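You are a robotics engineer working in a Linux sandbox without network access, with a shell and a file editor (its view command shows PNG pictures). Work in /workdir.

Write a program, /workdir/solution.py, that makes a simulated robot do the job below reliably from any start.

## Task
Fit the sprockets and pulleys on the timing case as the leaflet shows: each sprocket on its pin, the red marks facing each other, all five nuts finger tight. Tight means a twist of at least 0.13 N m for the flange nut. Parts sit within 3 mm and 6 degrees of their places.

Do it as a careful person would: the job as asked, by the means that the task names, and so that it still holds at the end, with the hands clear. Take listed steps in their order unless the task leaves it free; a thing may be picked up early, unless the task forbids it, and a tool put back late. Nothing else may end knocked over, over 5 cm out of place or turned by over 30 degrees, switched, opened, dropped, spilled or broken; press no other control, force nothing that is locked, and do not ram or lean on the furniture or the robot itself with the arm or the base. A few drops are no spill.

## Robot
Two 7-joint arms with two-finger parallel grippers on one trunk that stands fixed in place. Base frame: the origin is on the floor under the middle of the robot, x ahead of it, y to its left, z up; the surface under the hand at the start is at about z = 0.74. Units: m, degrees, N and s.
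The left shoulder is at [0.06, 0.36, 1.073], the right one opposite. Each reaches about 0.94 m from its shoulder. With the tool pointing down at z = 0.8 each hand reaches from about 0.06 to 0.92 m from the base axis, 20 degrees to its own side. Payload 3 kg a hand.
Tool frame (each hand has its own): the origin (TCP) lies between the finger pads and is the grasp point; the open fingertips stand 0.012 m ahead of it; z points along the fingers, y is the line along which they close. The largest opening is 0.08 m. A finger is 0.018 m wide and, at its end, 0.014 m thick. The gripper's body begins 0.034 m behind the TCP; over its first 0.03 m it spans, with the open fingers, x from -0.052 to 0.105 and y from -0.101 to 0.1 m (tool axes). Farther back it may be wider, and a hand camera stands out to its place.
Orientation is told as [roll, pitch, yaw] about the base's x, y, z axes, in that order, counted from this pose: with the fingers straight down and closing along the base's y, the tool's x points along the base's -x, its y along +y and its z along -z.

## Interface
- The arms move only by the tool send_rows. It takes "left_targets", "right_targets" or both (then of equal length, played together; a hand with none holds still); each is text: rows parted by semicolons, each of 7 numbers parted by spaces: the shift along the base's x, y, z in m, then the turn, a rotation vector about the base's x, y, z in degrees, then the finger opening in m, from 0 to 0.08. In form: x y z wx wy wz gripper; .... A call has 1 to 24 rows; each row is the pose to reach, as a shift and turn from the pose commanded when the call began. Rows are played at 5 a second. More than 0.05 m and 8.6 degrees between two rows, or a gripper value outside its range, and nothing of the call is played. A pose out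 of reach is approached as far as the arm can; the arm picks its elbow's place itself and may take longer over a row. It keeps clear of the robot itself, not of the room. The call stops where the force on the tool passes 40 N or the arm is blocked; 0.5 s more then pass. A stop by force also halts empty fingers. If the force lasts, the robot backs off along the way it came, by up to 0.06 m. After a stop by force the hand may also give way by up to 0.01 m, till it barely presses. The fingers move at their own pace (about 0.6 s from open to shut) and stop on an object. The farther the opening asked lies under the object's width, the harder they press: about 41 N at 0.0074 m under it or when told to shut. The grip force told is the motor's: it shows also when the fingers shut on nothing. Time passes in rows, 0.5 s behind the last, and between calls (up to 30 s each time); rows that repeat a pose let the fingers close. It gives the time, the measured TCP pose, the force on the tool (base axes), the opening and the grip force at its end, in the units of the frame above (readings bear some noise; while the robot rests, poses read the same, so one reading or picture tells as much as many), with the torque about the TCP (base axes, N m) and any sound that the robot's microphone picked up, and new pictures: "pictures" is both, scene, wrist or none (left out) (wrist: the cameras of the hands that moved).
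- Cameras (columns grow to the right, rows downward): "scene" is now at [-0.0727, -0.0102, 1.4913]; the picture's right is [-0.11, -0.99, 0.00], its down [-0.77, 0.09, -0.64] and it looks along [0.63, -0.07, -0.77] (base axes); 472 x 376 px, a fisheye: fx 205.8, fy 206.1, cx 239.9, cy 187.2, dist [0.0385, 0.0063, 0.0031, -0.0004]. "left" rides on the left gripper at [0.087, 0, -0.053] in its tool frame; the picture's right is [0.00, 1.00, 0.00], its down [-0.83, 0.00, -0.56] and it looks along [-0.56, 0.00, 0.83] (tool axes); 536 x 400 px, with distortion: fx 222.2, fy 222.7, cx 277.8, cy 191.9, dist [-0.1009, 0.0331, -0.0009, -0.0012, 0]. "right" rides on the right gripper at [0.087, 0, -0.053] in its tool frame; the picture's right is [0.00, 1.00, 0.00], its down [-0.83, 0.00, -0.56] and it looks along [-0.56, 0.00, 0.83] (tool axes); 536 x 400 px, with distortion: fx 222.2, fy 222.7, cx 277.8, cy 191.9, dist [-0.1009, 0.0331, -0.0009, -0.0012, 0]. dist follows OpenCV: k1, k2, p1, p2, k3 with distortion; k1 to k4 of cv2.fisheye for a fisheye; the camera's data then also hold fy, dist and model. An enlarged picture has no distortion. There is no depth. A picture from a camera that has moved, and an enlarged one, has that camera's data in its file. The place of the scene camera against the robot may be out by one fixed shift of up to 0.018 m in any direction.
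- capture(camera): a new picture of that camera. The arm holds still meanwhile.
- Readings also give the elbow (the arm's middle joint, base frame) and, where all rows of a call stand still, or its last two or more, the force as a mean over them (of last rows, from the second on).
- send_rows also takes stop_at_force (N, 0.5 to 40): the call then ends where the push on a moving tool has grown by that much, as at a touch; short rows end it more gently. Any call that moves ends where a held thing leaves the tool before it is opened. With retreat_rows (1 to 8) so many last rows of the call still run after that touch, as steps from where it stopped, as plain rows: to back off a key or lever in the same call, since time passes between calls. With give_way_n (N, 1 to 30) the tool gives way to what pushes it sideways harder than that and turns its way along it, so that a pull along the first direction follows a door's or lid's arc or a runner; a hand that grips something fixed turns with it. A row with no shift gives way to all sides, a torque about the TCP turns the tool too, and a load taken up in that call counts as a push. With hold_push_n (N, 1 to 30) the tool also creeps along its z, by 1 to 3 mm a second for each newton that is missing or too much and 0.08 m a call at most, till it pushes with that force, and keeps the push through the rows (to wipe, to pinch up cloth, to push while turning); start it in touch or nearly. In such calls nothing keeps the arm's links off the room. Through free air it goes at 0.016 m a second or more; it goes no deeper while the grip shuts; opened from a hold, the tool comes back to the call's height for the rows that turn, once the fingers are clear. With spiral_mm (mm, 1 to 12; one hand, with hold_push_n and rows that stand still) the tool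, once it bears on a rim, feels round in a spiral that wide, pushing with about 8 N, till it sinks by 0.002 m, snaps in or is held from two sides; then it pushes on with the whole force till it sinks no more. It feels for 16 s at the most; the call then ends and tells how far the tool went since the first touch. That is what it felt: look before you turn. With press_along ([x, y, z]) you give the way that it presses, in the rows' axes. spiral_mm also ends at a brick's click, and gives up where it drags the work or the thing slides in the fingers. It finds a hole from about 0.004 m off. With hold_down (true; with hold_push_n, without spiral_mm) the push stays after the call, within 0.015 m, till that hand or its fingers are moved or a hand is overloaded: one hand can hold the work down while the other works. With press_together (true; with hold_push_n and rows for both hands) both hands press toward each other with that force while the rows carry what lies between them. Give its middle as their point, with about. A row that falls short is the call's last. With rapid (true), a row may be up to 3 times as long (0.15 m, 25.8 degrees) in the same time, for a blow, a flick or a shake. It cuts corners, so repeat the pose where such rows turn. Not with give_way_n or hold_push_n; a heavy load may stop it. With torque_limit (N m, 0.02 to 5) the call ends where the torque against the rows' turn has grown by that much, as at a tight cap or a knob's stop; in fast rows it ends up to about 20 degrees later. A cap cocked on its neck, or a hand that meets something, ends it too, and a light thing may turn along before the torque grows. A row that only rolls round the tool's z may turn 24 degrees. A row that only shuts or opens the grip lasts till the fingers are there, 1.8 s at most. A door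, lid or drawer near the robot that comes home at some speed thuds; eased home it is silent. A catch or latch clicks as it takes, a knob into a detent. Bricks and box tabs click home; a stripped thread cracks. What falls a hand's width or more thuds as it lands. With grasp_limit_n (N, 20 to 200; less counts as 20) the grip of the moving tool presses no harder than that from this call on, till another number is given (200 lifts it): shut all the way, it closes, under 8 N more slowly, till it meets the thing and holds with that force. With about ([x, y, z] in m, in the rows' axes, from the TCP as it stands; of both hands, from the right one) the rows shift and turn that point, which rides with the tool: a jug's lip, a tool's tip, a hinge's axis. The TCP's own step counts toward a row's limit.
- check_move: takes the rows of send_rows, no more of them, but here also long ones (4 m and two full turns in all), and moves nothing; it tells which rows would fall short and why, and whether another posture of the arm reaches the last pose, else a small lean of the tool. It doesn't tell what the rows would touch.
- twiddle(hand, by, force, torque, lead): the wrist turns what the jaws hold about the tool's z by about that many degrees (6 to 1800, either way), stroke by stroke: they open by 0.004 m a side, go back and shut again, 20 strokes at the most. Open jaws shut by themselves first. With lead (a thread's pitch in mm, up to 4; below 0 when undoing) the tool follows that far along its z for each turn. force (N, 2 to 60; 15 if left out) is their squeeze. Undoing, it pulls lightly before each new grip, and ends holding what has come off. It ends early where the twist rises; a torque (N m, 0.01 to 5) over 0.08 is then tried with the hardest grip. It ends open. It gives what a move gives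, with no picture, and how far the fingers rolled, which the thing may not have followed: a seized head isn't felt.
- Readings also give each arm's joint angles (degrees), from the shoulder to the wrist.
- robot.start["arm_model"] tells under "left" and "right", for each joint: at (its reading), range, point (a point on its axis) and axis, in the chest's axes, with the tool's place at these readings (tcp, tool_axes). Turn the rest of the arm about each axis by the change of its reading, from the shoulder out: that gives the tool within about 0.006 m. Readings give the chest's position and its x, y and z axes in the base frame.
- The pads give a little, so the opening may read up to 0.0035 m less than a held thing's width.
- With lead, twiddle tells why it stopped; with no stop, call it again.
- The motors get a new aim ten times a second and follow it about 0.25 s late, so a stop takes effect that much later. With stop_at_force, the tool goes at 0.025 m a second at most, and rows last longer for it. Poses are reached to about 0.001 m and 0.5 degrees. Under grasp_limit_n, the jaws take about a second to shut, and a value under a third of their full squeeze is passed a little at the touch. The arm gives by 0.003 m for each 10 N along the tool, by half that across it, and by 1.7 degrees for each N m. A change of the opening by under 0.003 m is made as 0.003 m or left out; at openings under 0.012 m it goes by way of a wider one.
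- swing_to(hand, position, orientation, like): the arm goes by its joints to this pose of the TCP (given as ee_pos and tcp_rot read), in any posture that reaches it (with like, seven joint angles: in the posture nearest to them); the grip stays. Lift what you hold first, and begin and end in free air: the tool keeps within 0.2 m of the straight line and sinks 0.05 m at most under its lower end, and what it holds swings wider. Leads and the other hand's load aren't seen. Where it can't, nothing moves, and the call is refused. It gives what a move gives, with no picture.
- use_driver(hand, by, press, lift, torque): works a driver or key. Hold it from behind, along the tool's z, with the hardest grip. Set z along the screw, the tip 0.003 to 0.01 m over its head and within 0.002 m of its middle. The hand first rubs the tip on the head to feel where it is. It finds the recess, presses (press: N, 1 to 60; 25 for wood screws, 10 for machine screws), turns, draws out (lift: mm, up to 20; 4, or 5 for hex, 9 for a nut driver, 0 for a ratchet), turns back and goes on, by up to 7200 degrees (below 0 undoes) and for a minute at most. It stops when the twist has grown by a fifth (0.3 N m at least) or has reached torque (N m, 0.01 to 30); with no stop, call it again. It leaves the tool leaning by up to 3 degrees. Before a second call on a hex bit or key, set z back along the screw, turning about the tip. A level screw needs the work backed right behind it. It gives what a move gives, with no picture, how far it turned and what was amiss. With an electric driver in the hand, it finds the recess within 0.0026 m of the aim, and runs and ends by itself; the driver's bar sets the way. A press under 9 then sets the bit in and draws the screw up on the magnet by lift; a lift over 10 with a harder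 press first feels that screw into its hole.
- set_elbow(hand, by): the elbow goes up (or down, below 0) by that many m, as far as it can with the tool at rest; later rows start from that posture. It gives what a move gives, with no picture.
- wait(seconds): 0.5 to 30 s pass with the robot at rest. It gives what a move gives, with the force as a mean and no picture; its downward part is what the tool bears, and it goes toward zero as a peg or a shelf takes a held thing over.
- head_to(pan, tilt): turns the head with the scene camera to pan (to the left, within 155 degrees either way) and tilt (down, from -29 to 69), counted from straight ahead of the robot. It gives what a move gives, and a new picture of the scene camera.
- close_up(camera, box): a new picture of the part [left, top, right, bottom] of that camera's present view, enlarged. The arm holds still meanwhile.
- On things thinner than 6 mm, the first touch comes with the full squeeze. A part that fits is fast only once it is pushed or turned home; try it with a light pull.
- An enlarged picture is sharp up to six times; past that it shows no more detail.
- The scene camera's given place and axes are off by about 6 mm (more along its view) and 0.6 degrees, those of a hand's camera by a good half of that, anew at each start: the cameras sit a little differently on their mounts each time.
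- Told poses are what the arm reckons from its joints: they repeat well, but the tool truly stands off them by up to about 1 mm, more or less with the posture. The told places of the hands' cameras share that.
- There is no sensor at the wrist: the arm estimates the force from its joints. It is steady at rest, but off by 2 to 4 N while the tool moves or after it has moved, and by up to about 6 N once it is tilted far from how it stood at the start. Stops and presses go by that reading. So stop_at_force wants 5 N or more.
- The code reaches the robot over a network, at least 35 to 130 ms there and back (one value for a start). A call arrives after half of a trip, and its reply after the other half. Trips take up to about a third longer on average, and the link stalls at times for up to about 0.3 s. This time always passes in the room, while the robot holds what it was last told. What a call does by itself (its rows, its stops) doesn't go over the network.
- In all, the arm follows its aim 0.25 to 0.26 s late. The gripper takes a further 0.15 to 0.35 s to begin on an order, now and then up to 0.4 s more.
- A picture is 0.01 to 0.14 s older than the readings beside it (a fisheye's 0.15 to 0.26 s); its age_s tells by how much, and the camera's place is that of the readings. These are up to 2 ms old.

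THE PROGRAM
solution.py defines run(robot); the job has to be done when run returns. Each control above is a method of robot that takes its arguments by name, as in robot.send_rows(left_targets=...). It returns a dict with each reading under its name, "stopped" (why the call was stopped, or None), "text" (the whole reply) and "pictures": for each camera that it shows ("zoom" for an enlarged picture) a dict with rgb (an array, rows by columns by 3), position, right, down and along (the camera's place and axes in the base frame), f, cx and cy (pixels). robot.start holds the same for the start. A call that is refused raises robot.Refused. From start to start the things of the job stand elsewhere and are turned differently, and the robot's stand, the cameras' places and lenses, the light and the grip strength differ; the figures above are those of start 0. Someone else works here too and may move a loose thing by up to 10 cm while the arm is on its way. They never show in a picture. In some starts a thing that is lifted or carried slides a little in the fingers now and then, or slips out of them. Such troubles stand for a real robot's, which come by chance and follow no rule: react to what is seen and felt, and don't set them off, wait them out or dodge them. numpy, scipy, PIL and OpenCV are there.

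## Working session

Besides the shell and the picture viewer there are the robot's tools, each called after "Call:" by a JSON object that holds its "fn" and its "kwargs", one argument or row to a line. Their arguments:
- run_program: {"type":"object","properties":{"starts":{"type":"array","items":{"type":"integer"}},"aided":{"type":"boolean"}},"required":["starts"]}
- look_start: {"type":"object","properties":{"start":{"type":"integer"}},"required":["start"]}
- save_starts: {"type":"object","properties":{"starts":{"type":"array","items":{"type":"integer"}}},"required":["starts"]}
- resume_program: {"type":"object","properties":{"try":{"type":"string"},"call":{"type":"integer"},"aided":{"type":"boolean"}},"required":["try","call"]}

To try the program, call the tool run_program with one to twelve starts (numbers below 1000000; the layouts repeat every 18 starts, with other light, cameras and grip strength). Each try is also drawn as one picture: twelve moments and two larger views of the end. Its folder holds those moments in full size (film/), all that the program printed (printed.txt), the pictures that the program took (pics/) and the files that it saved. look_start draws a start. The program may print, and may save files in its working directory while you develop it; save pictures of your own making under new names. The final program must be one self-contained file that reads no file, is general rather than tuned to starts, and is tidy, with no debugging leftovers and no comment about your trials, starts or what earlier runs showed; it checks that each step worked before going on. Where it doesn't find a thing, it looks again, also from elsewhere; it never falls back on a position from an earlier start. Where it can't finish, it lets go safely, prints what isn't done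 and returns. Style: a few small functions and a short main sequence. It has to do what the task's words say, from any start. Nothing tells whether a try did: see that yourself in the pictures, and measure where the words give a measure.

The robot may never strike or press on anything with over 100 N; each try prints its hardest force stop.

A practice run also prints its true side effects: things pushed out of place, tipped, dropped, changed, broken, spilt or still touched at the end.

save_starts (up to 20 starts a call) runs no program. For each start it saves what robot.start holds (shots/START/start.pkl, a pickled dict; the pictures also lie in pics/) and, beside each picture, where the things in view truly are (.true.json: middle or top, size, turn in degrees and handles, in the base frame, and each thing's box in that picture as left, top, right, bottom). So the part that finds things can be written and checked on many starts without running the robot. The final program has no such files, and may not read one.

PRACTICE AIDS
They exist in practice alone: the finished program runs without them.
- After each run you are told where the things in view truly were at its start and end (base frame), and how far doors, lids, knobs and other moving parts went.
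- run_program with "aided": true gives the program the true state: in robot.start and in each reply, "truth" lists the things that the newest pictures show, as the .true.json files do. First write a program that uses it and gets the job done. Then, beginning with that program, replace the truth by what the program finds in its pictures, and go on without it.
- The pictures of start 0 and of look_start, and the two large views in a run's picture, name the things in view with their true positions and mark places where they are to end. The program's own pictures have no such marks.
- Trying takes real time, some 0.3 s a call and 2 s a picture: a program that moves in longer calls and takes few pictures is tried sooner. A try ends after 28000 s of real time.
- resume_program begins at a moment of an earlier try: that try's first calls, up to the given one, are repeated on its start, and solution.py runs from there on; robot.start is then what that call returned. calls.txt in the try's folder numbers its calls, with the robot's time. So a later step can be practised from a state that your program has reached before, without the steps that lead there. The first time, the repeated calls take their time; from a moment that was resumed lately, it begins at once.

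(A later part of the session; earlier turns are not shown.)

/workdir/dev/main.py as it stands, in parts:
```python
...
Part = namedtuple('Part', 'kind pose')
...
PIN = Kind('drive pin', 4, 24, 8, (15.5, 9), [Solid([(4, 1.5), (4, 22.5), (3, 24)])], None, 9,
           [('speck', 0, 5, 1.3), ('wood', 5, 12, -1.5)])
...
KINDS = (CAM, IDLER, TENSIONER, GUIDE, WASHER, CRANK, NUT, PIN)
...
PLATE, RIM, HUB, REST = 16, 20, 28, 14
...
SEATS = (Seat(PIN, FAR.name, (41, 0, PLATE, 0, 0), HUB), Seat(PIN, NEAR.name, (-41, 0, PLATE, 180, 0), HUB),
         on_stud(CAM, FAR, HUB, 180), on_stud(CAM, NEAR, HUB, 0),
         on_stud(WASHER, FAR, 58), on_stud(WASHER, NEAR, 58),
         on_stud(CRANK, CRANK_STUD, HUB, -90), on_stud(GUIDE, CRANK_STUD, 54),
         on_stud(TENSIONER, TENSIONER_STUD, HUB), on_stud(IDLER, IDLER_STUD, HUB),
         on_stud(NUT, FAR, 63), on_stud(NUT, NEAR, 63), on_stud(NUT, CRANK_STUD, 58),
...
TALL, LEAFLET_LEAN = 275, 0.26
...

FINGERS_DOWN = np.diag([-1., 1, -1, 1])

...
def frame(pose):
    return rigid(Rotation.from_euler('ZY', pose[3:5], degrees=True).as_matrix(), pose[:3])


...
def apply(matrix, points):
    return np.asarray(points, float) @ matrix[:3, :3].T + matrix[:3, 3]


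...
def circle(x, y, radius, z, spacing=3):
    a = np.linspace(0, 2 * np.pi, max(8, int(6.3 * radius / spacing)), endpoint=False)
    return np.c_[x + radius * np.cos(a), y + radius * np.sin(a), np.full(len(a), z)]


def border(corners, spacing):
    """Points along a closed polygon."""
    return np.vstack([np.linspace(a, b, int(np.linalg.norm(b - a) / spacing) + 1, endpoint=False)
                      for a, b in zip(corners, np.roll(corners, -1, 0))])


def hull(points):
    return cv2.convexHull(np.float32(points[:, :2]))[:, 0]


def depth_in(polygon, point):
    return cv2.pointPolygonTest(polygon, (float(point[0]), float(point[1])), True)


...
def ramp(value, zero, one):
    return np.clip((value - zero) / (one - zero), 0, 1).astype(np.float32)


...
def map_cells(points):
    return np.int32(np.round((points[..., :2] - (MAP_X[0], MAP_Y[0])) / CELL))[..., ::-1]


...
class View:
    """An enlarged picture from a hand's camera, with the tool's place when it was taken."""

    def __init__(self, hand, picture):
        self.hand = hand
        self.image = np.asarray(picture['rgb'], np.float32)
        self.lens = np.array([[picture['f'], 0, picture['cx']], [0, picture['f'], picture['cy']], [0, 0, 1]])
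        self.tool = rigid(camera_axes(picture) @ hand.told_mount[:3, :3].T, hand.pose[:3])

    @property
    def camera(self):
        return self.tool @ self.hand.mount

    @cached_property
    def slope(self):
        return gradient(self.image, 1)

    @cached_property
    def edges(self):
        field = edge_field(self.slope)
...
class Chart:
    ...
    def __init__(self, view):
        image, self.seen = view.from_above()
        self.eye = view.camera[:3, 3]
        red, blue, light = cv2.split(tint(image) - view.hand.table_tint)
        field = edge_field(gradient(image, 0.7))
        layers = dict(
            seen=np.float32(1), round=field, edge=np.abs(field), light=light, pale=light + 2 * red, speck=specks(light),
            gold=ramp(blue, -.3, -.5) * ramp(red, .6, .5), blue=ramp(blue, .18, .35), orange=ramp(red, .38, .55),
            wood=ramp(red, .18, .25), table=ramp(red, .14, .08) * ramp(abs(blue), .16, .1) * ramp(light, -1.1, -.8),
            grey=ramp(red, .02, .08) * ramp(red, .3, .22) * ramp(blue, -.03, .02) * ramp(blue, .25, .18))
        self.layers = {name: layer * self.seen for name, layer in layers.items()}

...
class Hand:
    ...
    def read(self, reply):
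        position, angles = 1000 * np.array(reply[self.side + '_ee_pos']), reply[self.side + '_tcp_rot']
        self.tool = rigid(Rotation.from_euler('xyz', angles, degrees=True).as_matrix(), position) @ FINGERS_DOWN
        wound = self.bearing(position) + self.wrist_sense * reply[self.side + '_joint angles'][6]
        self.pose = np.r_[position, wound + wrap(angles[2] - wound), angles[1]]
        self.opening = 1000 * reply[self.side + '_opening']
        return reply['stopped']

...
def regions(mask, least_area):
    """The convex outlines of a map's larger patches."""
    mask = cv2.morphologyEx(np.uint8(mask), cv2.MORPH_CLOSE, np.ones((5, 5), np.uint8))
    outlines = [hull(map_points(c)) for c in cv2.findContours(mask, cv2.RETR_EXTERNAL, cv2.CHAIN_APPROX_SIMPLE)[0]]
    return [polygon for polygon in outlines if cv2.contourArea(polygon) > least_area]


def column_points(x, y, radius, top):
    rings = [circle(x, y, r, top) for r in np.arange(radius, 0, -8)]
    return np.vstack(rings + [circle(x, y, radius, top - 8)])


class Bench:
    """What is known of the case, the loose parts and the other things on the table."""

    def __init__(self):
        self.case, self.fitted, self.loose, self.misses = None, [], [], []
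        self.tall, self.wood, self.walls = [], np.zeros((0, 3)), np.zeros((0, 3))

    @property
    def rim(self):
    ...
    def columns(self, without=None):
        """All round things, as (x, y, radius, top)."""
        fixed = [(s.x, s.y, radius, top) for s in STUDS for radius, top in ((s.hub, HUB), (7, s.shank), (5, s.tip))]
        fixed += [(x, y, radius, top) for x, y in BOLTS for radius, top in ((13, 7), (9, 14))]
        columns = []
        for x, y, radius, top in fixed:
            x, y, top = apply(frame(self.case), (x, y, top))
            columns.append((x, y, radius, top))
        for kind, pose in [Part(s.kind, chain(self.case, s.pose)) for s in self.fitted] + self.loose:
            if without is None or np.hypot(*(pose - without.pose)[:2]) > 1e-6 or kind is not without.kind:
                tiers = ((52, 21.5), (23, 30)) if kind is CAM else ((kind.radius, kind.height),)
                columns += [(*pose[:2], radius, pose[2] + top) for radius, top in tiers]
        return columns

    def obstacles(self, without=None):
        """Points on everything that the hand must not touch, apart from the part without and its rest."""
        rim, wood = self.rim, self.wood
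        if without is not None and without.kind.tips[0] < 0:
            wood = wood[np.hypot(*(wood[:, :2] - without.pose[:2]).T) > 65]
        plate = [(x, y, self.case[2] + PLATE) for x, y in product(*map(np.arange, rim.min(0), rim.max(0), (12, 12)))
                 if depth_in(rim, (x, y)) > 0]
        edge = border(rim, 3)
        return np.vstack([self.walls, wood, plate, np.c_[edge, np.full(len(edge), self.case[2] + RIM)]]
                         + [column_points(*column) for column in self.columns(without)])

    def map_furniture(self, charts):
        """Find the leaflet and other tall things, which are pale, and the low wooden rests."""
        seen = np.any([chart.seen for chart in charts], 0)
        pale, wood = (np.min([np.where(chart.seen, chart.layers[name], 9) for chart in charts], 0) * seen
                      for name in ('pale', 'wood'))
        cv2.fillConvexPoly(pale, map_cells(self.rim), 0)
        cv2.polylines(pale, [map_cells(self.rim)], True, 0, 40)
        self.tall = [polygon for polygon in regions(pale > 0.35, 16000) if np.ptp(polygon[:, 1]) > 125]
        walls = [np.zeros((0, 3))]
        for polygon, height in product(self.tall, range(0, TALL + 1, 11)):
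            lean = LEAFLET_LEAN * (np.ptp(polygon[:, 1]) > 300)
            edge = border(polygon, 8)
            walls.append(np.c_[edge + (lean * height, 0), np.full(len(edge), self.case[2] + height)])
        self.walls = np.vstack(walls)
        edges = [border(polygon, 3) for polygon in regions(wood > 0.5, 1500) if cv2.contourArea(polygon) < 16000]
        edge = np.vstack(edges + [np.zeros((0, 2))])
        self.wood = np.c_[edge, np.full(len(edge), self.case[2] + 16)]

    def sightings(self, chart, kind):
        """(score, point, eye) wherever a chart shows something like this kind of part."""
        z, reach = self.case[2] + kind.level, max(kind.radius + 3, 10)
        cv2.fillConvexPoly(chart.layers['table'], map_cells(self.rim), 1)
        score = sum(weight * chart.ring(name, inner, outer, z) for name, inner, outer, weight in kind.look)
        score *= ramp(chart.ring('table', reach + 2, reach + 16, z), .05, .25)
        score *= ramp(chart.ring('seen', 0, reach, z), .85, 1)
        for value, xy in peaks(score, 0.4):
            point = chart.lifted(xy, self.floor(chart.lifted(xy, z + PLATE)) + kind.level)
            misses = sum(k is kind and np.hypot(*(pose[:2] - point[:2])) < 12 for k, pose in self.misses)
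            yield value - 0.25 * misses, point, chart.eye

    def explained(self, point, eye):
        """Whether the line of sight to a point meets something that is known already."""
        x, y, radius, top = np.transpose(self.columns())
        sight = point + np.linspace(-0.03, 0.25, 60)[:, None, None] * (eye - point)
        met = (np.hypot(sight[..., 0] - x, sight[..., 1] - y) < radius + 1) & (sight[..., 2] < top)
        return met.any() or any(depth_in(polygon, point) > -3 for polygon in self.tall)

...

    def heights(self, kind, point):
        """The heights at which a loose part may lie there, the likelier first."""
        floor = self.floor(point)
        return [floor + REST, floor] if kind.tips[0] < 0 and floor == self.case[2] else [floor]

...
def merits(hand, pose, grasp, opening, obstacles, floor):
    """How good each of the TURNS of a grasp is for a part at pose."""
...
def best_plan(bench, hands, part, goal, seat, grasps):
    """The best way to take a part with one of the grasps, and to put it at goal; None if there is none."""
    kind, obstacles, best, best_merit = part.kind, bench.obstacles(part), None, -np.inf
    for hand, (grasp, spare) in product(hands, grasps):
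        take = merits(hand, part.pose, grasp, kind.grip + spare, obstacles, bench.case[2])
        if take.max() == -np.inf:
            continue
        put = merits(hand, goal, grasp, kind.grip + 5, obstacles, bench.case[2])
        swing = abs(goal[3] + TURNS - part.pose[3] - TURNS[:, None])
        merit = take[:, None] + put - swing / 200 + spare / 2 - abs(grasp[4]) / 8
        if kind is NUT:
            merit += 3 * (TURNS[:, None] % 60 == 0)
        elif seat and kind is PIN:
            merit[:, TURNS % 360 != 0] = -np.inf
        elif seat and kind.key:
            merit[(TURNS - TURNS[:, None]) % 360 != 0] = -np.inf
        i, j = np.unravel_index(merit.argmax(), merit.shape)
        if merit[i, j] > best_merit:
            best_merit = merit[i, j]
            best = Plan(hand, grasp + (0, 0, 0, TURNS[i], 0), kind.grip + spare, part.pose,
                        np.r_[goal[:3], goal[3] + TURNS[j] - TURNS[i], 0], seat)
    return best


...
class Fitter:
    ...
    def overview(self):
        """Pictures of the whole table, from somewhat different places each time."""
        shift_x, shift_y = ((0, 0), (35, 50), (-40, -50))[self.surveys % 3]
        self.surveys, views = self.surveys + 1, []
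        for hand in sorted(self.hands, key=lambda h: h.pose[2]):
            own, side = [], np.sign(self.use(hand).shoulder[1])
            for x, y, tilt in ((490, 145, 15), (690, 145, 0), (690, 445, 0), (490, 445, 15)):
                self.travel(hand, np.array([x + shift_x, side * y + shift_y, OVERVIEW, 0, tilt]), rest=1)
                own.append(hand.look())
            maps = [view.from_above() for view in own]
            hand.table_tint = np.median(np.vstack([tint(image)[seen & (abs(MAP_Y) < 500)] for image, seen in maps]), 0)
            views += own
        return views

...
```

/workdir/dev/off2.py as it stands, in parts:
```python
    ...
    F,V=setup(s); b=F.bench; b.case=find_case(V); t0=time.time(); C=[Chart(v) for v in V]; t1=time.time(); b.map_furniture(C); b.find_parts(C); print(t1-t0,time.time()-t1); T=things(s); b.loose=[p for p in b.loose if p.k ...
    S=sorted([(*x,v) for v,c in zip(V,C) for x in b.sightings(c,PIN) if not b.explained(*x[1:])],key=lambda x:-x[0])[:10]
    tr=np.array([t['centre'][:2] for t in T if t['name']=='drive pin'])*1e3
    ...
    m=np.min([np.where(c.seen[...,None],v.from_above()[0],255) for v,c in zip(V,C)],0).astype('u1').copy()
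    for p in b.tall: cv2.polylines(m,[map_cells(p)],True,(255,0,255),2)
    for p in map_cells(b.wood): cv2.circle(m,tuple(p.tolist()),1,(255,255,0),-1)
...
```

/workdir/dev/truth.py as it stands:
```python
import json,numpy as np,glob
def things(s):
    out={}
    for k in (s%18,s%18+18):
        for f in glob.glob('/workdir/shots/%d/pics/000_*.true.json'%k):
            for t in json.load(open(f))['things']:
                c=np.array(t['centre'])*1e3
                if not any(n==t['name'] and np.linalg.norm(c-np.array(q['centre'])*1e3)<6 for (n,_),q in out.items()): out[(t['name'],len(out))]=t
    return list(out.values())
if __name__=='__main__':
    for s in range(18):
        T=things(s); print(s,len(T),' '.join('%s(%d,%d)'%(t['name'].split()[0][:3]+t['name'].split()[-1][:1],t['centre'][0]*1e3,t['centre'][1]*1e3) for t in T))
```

View /workdir/pics/t.png

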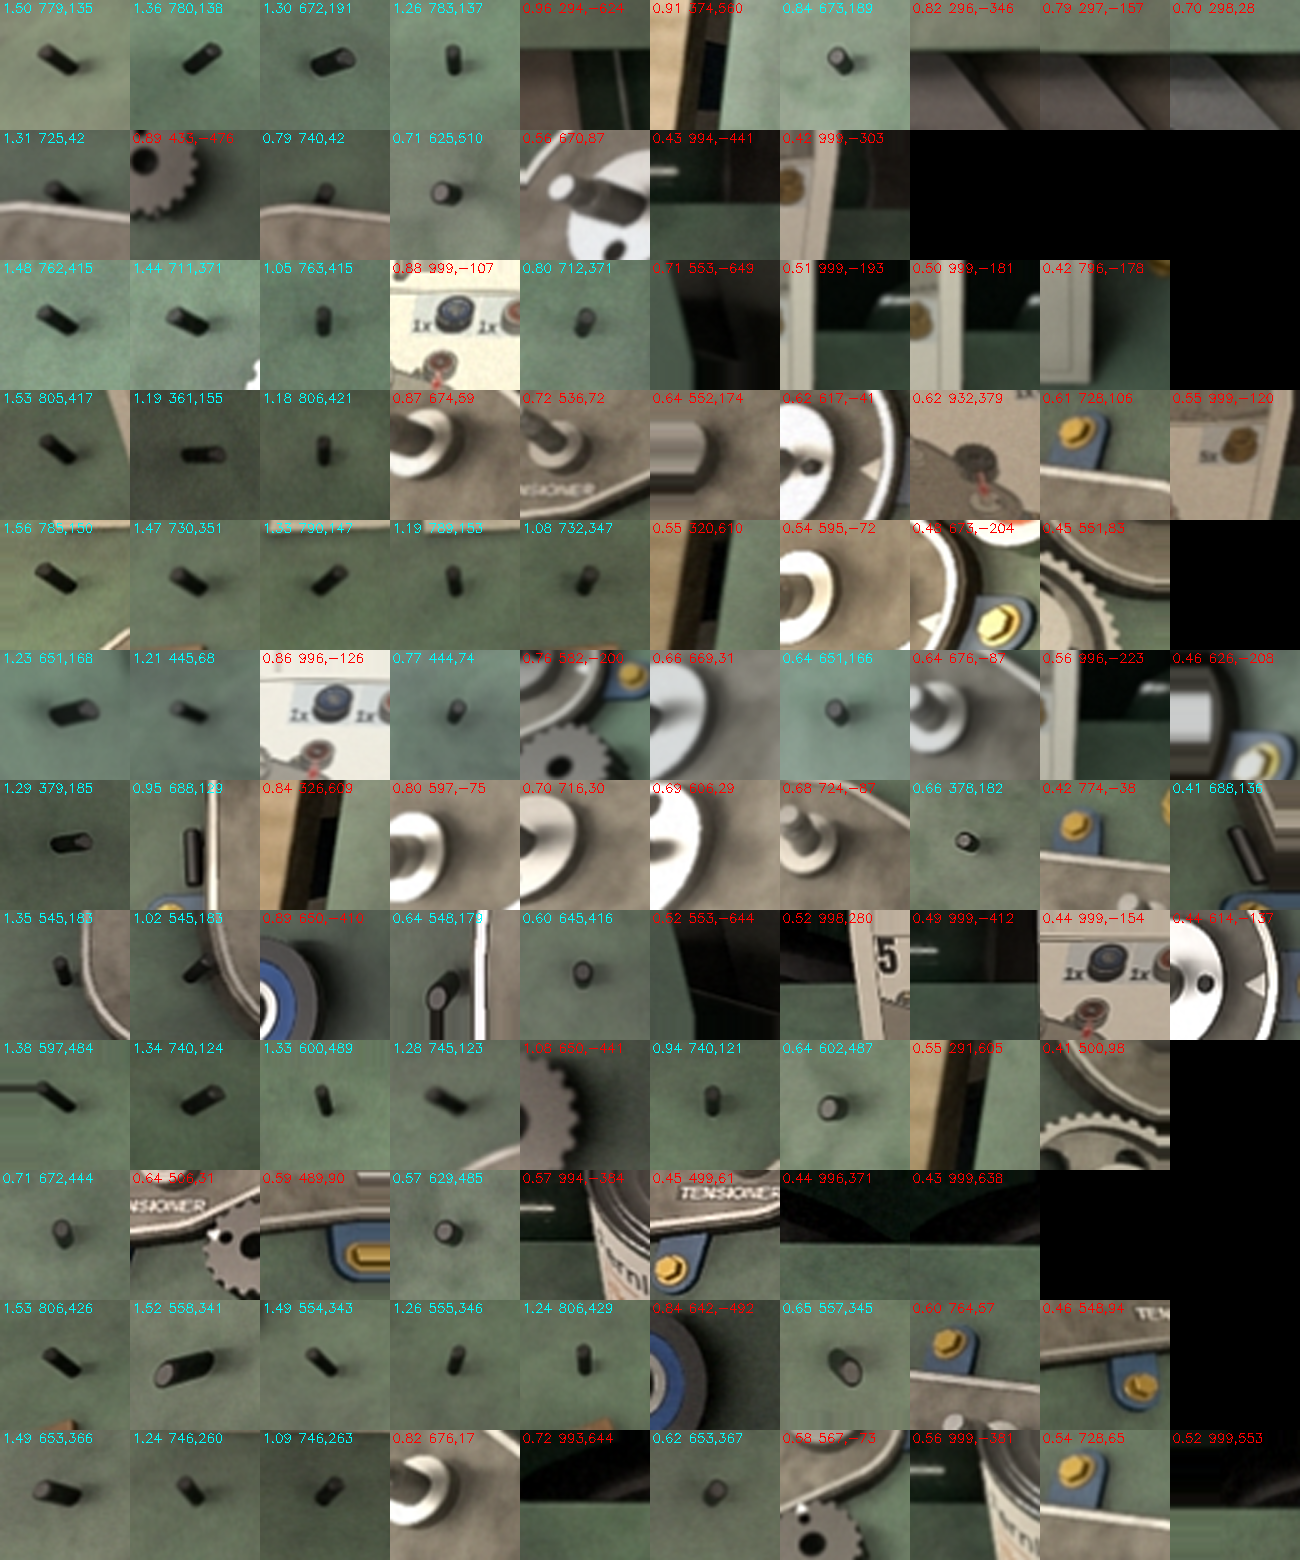

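View /workdir/pics/t2.png

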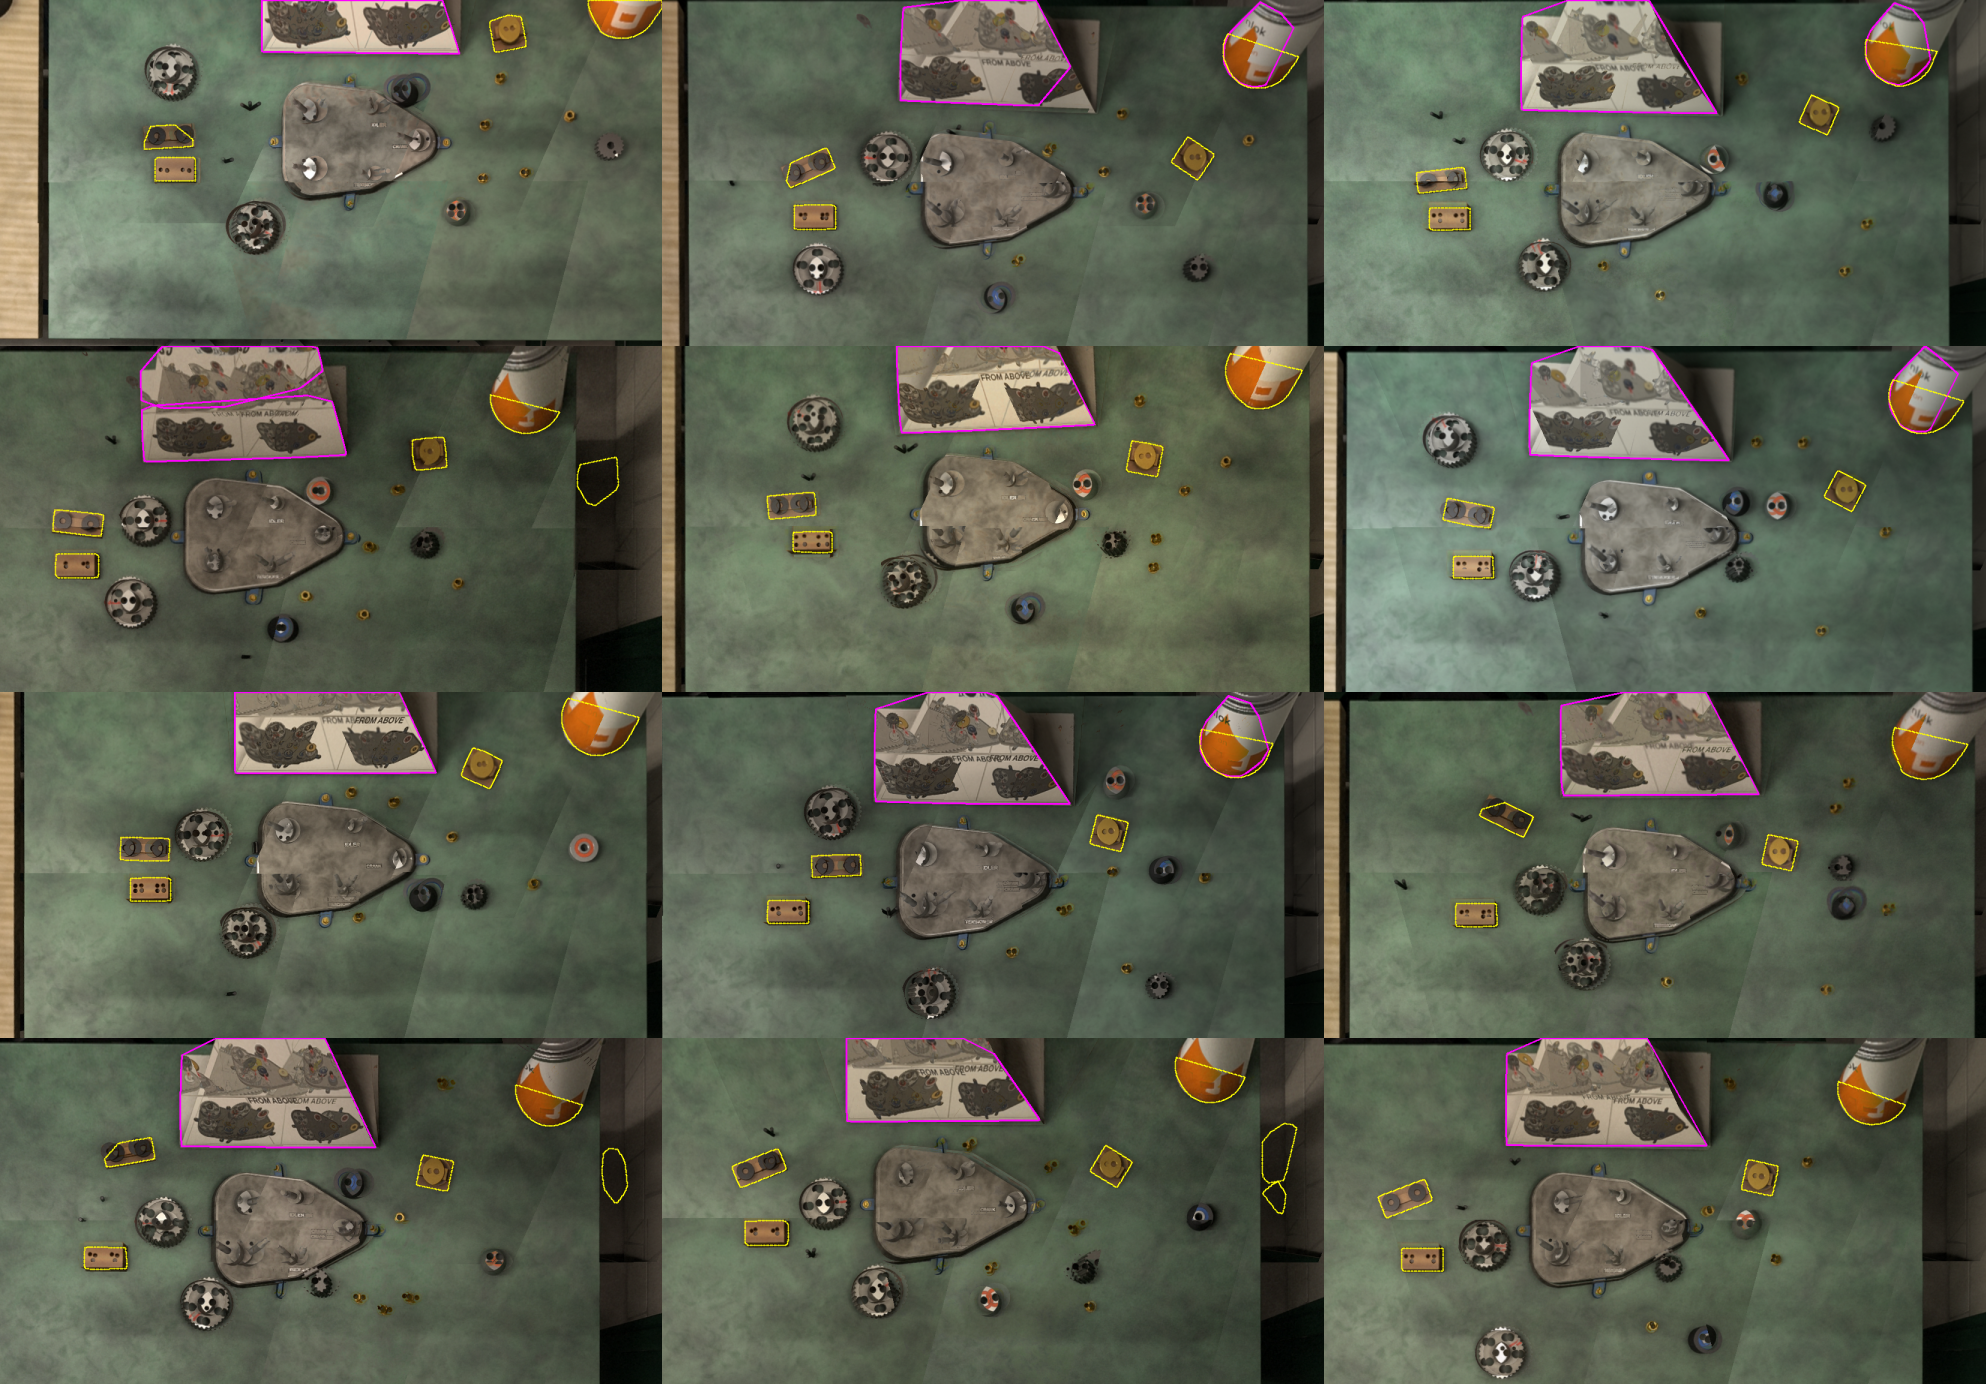

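```bash
cd /workdir/dev && python3 - <<'E'
s=open('main.py').read()
a=s.index("    def map_furniture("); b=s.index("    def sightings(")
s=s[:a]+'''    def map_furniture(self, charts):
        """Find the table top, the pale leaflet, the orange can and the low wooden rests."""
        seen = np.any([chart.seen for chart in charts], 0)
        table, pale, orange, wood = (np.min([np.where(c.seen, c.layers[name], 9) for c in charts], 0) * seen
                                     for name in ('table', 'pale', 'orange', 'wood'))
        self.top = max(regions(cv2.erode(table, np.ones((5, 5))) > 0.5, 0), key=cv2.contourArea)
        cv2.fillConvexPoly(pale, map_cells(self.rim), 0)
        cv2.polylines(pale, [map_cells(self.rim)], True, 0, 40)
        leaflets = [footprint(polygon) for polygon in regions(pale > 0.3, 16000) if 250 < np.ptp(polygon[:, 1]) < 520]
        cans = [hull(np.vstack([polygon, polygon + (80, 0)])) for polygon in regions(orange > 0.5, 2500)]
        self.tall = leaflets + cans
        self.walls = np.vstack([NOTHING] + [
            level(border(polygon, 8) + (lean * height, 0), self.case[2] + height)
            for polygons, lean in ((leaflets, LEAFLET_LEAN), (cans, 0))
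            for polygon, height in product(polygons, range(0, TALL + 1, 11))])
        self.wood = np.vstack([NOTHING] + [level(border(polygon, 3), self.case[2] + 16)
                                           for polygon in regions(wood > 0.5, 1500) if cv2.contourArea(polygon) < 16000])

'''+s[b:]
s=s.replace('''def column_points(''','''def footprint(polygon):
    """The rectangle that a thing covers whose straight front edge is that of the polygon."""
    points = level(border(polygon, 4), 0)
    turns = [frame([0, 0, 0, yaw, 0]) for yaw in np.arange(-20, 20, 0.25)]
    depths = [(points @ turn[:3, :3])[:, 0] for turn in turns]
    turn = turns[np.argmax([np.exp((depth.min() - depth) / 4).sum() for depth in depths])]
    (front, right, _), (_, left, _) = (points @ turn[:3, :3]).min(0), (points @ turn[:3, :3]).max(0)
    return hull(apply(turn, list(product((front, front + 200), (right, left), (0,)))))


def column_points(''')
s=s.replace('''def hull(points):''','''def level(points, z):
    return np.c_[points, np.full(len(points), z)]


def hull(points):''')
s=s.replace("FINGERS_DOWN = np.diag([-1., 1, -1, 1])","FINGERS_DOWN, NOTHING = np.diag([-1., 1, -1, 1]), np.zeros((0, 3))")
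s=s.replace("self.tall, self.wood, self.walls = [], np.zeros((0, 3)), np.zeros((0, 3))","self.top, self.tall, self.wood, self.walls = None, [], NOTHING, NOTHING")
s=s.replace('''        edge = border(rim, 3)
        return np.vstack([self.walls, wood, plate, np.c_[edge, np.full(len(edge), self.case[2] + RIM)]]''','''        return np.vstack([self.walls, wood, plate, level(border(rim, 3), self.case[2] + RIM)]''')
a=s.index("    def explained("); b=s.index("    def heights(")
s=s[:a]+'''    def doubt(self, point, eye):
        """How much speaks against a sighting: it is off the table, on a known thing or in its shadow."""
        x, y, radius, top = np.transpose(self.columns())
        sight = point + np.linspace(-0.03, 0.25, 60)[:, None, None] * (eye - point)
        gap = (np.hypot(sight[..., 0] - x, sight[..., 1] - y) - radius)[sight[..., 2] < top].min(initial=99)
        barred = gap < 1 or depth_in(self.top, point) < 8 or any(depth_in(p, point) > -3 for p in self.tall)
        return 9 if barred else 0.45 * ramp(gap, 12, 6)

    def find_parts(self, charts):
        """Take the best sightings of each kind, as many as are still to be fitted; large parts first."""
        self.loose = []
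        for kind in KINDS:
            wanted = sum(seat.kind is kind and seat not in self.fitted for seat in SEATS)
            sightings = [s for chart in charts for s in self.sightings(chart, kind)] if wanted else []
            for _ in range(wanted):
                rated = [(value - self.doubt(point, eye), tuple(point)) for value, point, eye in sightings
                         if all(np.hypot(*(point - p.pose[:3])[:2]) > 16 for p in self.loose)]
                value, point = max(rated, default=(0, None))
                if value > 0.35:
                    self.loose.append(Part(kind, np.r_[point[:2], self.heights(kind, point)[0], 0, 0]))

'''+s[b:]
s=s.replace('''    @property
    def rim(self):
        return hull(apply(frame(self.case), np.vstack([circle(s.x, s.y, s.rim, 0) for s in STUDS])))''','''    @property
    def rim(self):
        return hull(apply(frame(self.case), RIM_POINTS))''')
s=s.replace('''class Bench:''','''RIM_POINTS = np.vstack([circle(s.x, s.y, s.rim, 0, spacing=8) for s in STUDS])


class Bench:''')
s=s.replace('''        columns = []
        for x, y, radius, top in fixed:
            x, y, top = apply(frame(self.case), (x, y, top))
            columns.append((x, y, radius, top))
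''','''        fixed = np.array(fixed, float)
        fixed[:, (0, 1, 3)] = apply(frame(self.case), fixed[:, (0, 1, 3)])
        columns = list(fixed)
''')
s=s.replace("light=light, pale=light + 2 * red,","light=light, pale=light + 3 * red,")
s=s.replace("((490, 145, 15), (690, 145, 0), (690, 445, 0), (490, 445, 15))","((420, 145, 0), (690, 145, 0), (690, 445, 0), (420, 445, 0))")
s=s.replace("        put = merits(hand, goal, grasp,","        put = merits(hand, goal + (0, 0, 3 * (kind.tips[0] < 0), 0, 0), grasp,")
open('main.py','w').write(s)
s=open('off2.py').read()
s=s.replace("S=sorted([(*x,v) for v,c in zip(V,C) for x in b.sightings(c,PIN) if not b.explained(*x[1:])]","S=sorted([(x[0]-b.doubt(*x[1:]),*x[1:],v) for v,c in zip(V,C) for x in b.sightings(c,PIN) if b.doubt(*x[1:])<5]")
s=s.replace("for p in b.tall:","for p in b.tall+[b.top]:")
open('off2.py','w').write(s)
E
python3 off2.py 0 1 2 3 4 5 6 7 8 9 10 11 >/dev/null & python3 off1.py 0 1 2 3 4 5 6 7 8 9 10 11 | sed 's/tall.*\] t/t/'; wait
```

```text
0 [710.5  13.5 740.   -1.    0. ] 15 [4.2 5.3 0.4 0.2 2.6 2.7 3.  1.6 3.7 2.8 2.6 3.5 3.  4.7 1.3] t 2.5 9.3
    drive:l-30/-1 drive:l-20/-181 cam s:l-200/-21 cam s:l-20/-21 sproc:l-50/-31 sproc:l0/-31 crank:r60/-31 belt :r*t-32,10/40 tensi:r-30/29 idler:r10/19 flang:r0/29 flang:r0/29 flang:r0/9 flang:r0/19 flang:r0/19 t 1.6
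1 [615.5  61.  740.   -1.    0. ] 15 [7.9 6.2 1.8 6.2 2.8 5.8 5.1 4.  5.1 6.6 5.6 3.1 3.8 8.7 8.7] t 2.5 8.9
    drive:l-20/-1 drive:l10/-181 cam s:l0/-181 cam s:l-20/-21 sproc:l-30/-31 sproc:l0/-31 crank:r60/-31 belt :r-10/19 tensi:l-50/-41 idler:r0/19 flang:r-40/29 flang:r60/39 flang:r60/19 flang:r-90/29 flang:r0/19 t 1.7
2 [611.8 114.7 740.   -1.    0. ] 15 [3.3 3.  1.6 3.1 0.5 1.8 1.6 0.3 3.7 1.1 1.8 1.  3.  1.9 1.6] t 2.2 8.7
    drive:l0/-1 drive:l0/-181 cam s:l0/-181 cam s:l-20/-21 sproc:l-50/-21 sproc:l10/-21 crank:r120/29 belt :r0/19 tensi:r10/39 idler:r-10/29 flang:l0/-21 flang:l-60/-31 flang:r*t-22,60/40 flang:r0/39 flang:r0/29 t 2.2
3 [611.8 212.8 740.    1.    0. ] 15 [3.7 2.4 3.2 2.8 6.5 2.8 0.7 2.6 5.9 6.9 5.5 4.2 3.8 3.4 6.8] t 2.3 8.8
    drive:l*t-22,-50/-50 drive:r60/181 cam s:l20/-159 cam s:l0/1 sproc:l50/-9 sproc:l10/-19 crank:r50/-39 belt :r10/31 tensi:r50/41 idler:l-30/-29 flang:l0/-9 flang:r60/51 flang:r0/31 flang:l-60/-29 flang:r0/31 t 3.2
4 [659.3  61.  740.   -1.    0. ] 15 [2.4 2.1 1.  1.1 1.2 2.9 2.7 2.8 1.  2.9 2.8 3.4 1.7 5.6 3.3] t 2.2 8.8
    drive:l0/-1 drive:l0/-181 cam s:l-200/-21 cam s:l-20/-21 sproc:l-50/-21 sproc:l0/-31 crank:r60/-31 belt :r0/19 tensi:r30/29 idler:r-10/19 flang:r*t-22,30/40 flang:r0/39 flang:r0/19 flang:r0/29 flang:r0/19 t 2.0
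5 [606.8  64.  740.    1.    0. ] 15 [2.3 5.2 3.4 2.6 2.7 4.2 4.1 4.1 3.  4.7 0.1 3.4 6.3 4.2 4.7] t 2.6 9.8
    drive:l-30/1 drive:r50/181 cam s:r200/21 cam s:l0/1 sproc:l50/-29 sproc:l0/-29 crank:r20/-69 belt :r0/21 tensi:r0/31 idler:r-10/21 flang:r60/41 flang:r*t-22,60/50 flang:r0/21 flang:r0/31 flang:r0/21 t 2.7
6 [656.8  63.8 740.    0.    0. ] 15 [3.2 2.5 1.7 2.3 4.6 4.  4.9 5.  6.2 6.4 7.4 1.3 5.8 3.6 0.2] t 2.5 10.2
    drive:l*t0,-90/-50 drive:r60/180 cam s:l0/-180 cam s:l-30/-30 sproc:l-60/-30 sproc:l0/-30 crank:r90/0 belt :r60/20 tensi:r0/30 idler:r-20/20 flang:r0/30 flang:r30/40 flang:r-10/20 flang:r60/30 flang:r0/20 t 4.2
7 [610.5 112.5 740.    0.    0. ] 15 [0.9 1.9 2.6 1.8 0.6 0.4 2.3 0.7 3.  2.  2.8 3.1 1.  0.8 2.1] t 2.5 8.6
    drive:l-80/0 drive:l0/-180 cam s:l0/-180 cam s:l-30/-30 sproc:l-50/-20 sproc:l0/-30 crank:r90/0 belt :r10/20 tensi:r0/40 idler:r80/30 flang:r60/40 flang:r0/40 flang:r0/20 flang:l-60/-40 flang:r0/30 t 1.7
8 [604.2  60.  740.    0.    0. ] 15 [ 6.8  6.8  2.3  2.7  4.3  7.4  6.   3.4  4.7  4.2  3.7  4.4  6.3 13.7  6.6] t 2.2 9.4
    drive:l0/0 drive:l10/-180 cam s:l0/-180 cam s:l-30/-30 sproc:l20/-30 sproc:l-10/-30 crank:r20/-70 belt :r0/20 tensi:r-10/30 idler:r20/20 flang:l-60/-30 flang:r0/40 flang:r0/20 flang:r0/30 flang:r0/20 t 1.7
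9 [608.  158.5 740.   -1.    0. ] 15 [5.  6.6 0.9 7.5 1.5 6.7 7.  2.9 7.8 7.5 5.2 7.3 3.2 5.6 6.2] t 2.5 9.5
    drive:l10/-1 drive:l10/-181 cam s:l0/-181 cam s:l-20/-21 sproc:l-50/-21 sproc:l0/-21 crank:r40/-51 belt :r10/29 tensi:r-30/39 idler:r0/29 flang:l-60/-21 flang:l-60/-21 flang:r60/29 flang:l-60/-31 flang:r*t-32,0/40 t 2.7
10 [661.8 159.7 740.   -1.    0. ] 15 [4.9 4.3 4.8 4.3 4.8 4.3 5.3 3.7 2.2 3.  2.7 3.  6.9 7.2 9.4] t 2.5 9.7
    drive:l0/-1 drive:l0/-181 cam s:l0/-181 cam s:l-20/-21 sproc:l-40/-21 sproc:l10/-21 crank:r60/-31 belt :r10/29 tensi:r-10/39 idler:r40/29 flang:FAIL flang:l0/-21 flang:r0/29 flang:r60/39 flang:l-60/-31 t 2.5
11 [606.8 169.  740.    1.    0. ] 15 [ 8.1 13.9  2.4  7.4  2.5  7.7  8.1  2.  12.4  4.4  2.3  3.8 10.2  8.1  7.8] t 2.4 8.6
    drive:l*t-12,0/-50 drive:l0/-179 cam s:l20/-159 cam s:l-20/-19 sproc:l-40/-19 sproc:l10/-19 crank:r30/-59 belt :r10/31 tensi:r40/41 idler:r10/31 flang:l-40/-19 flang:r60/51 flang:r0/31 flang:FAIL flang:r0/31 t 3.1
```

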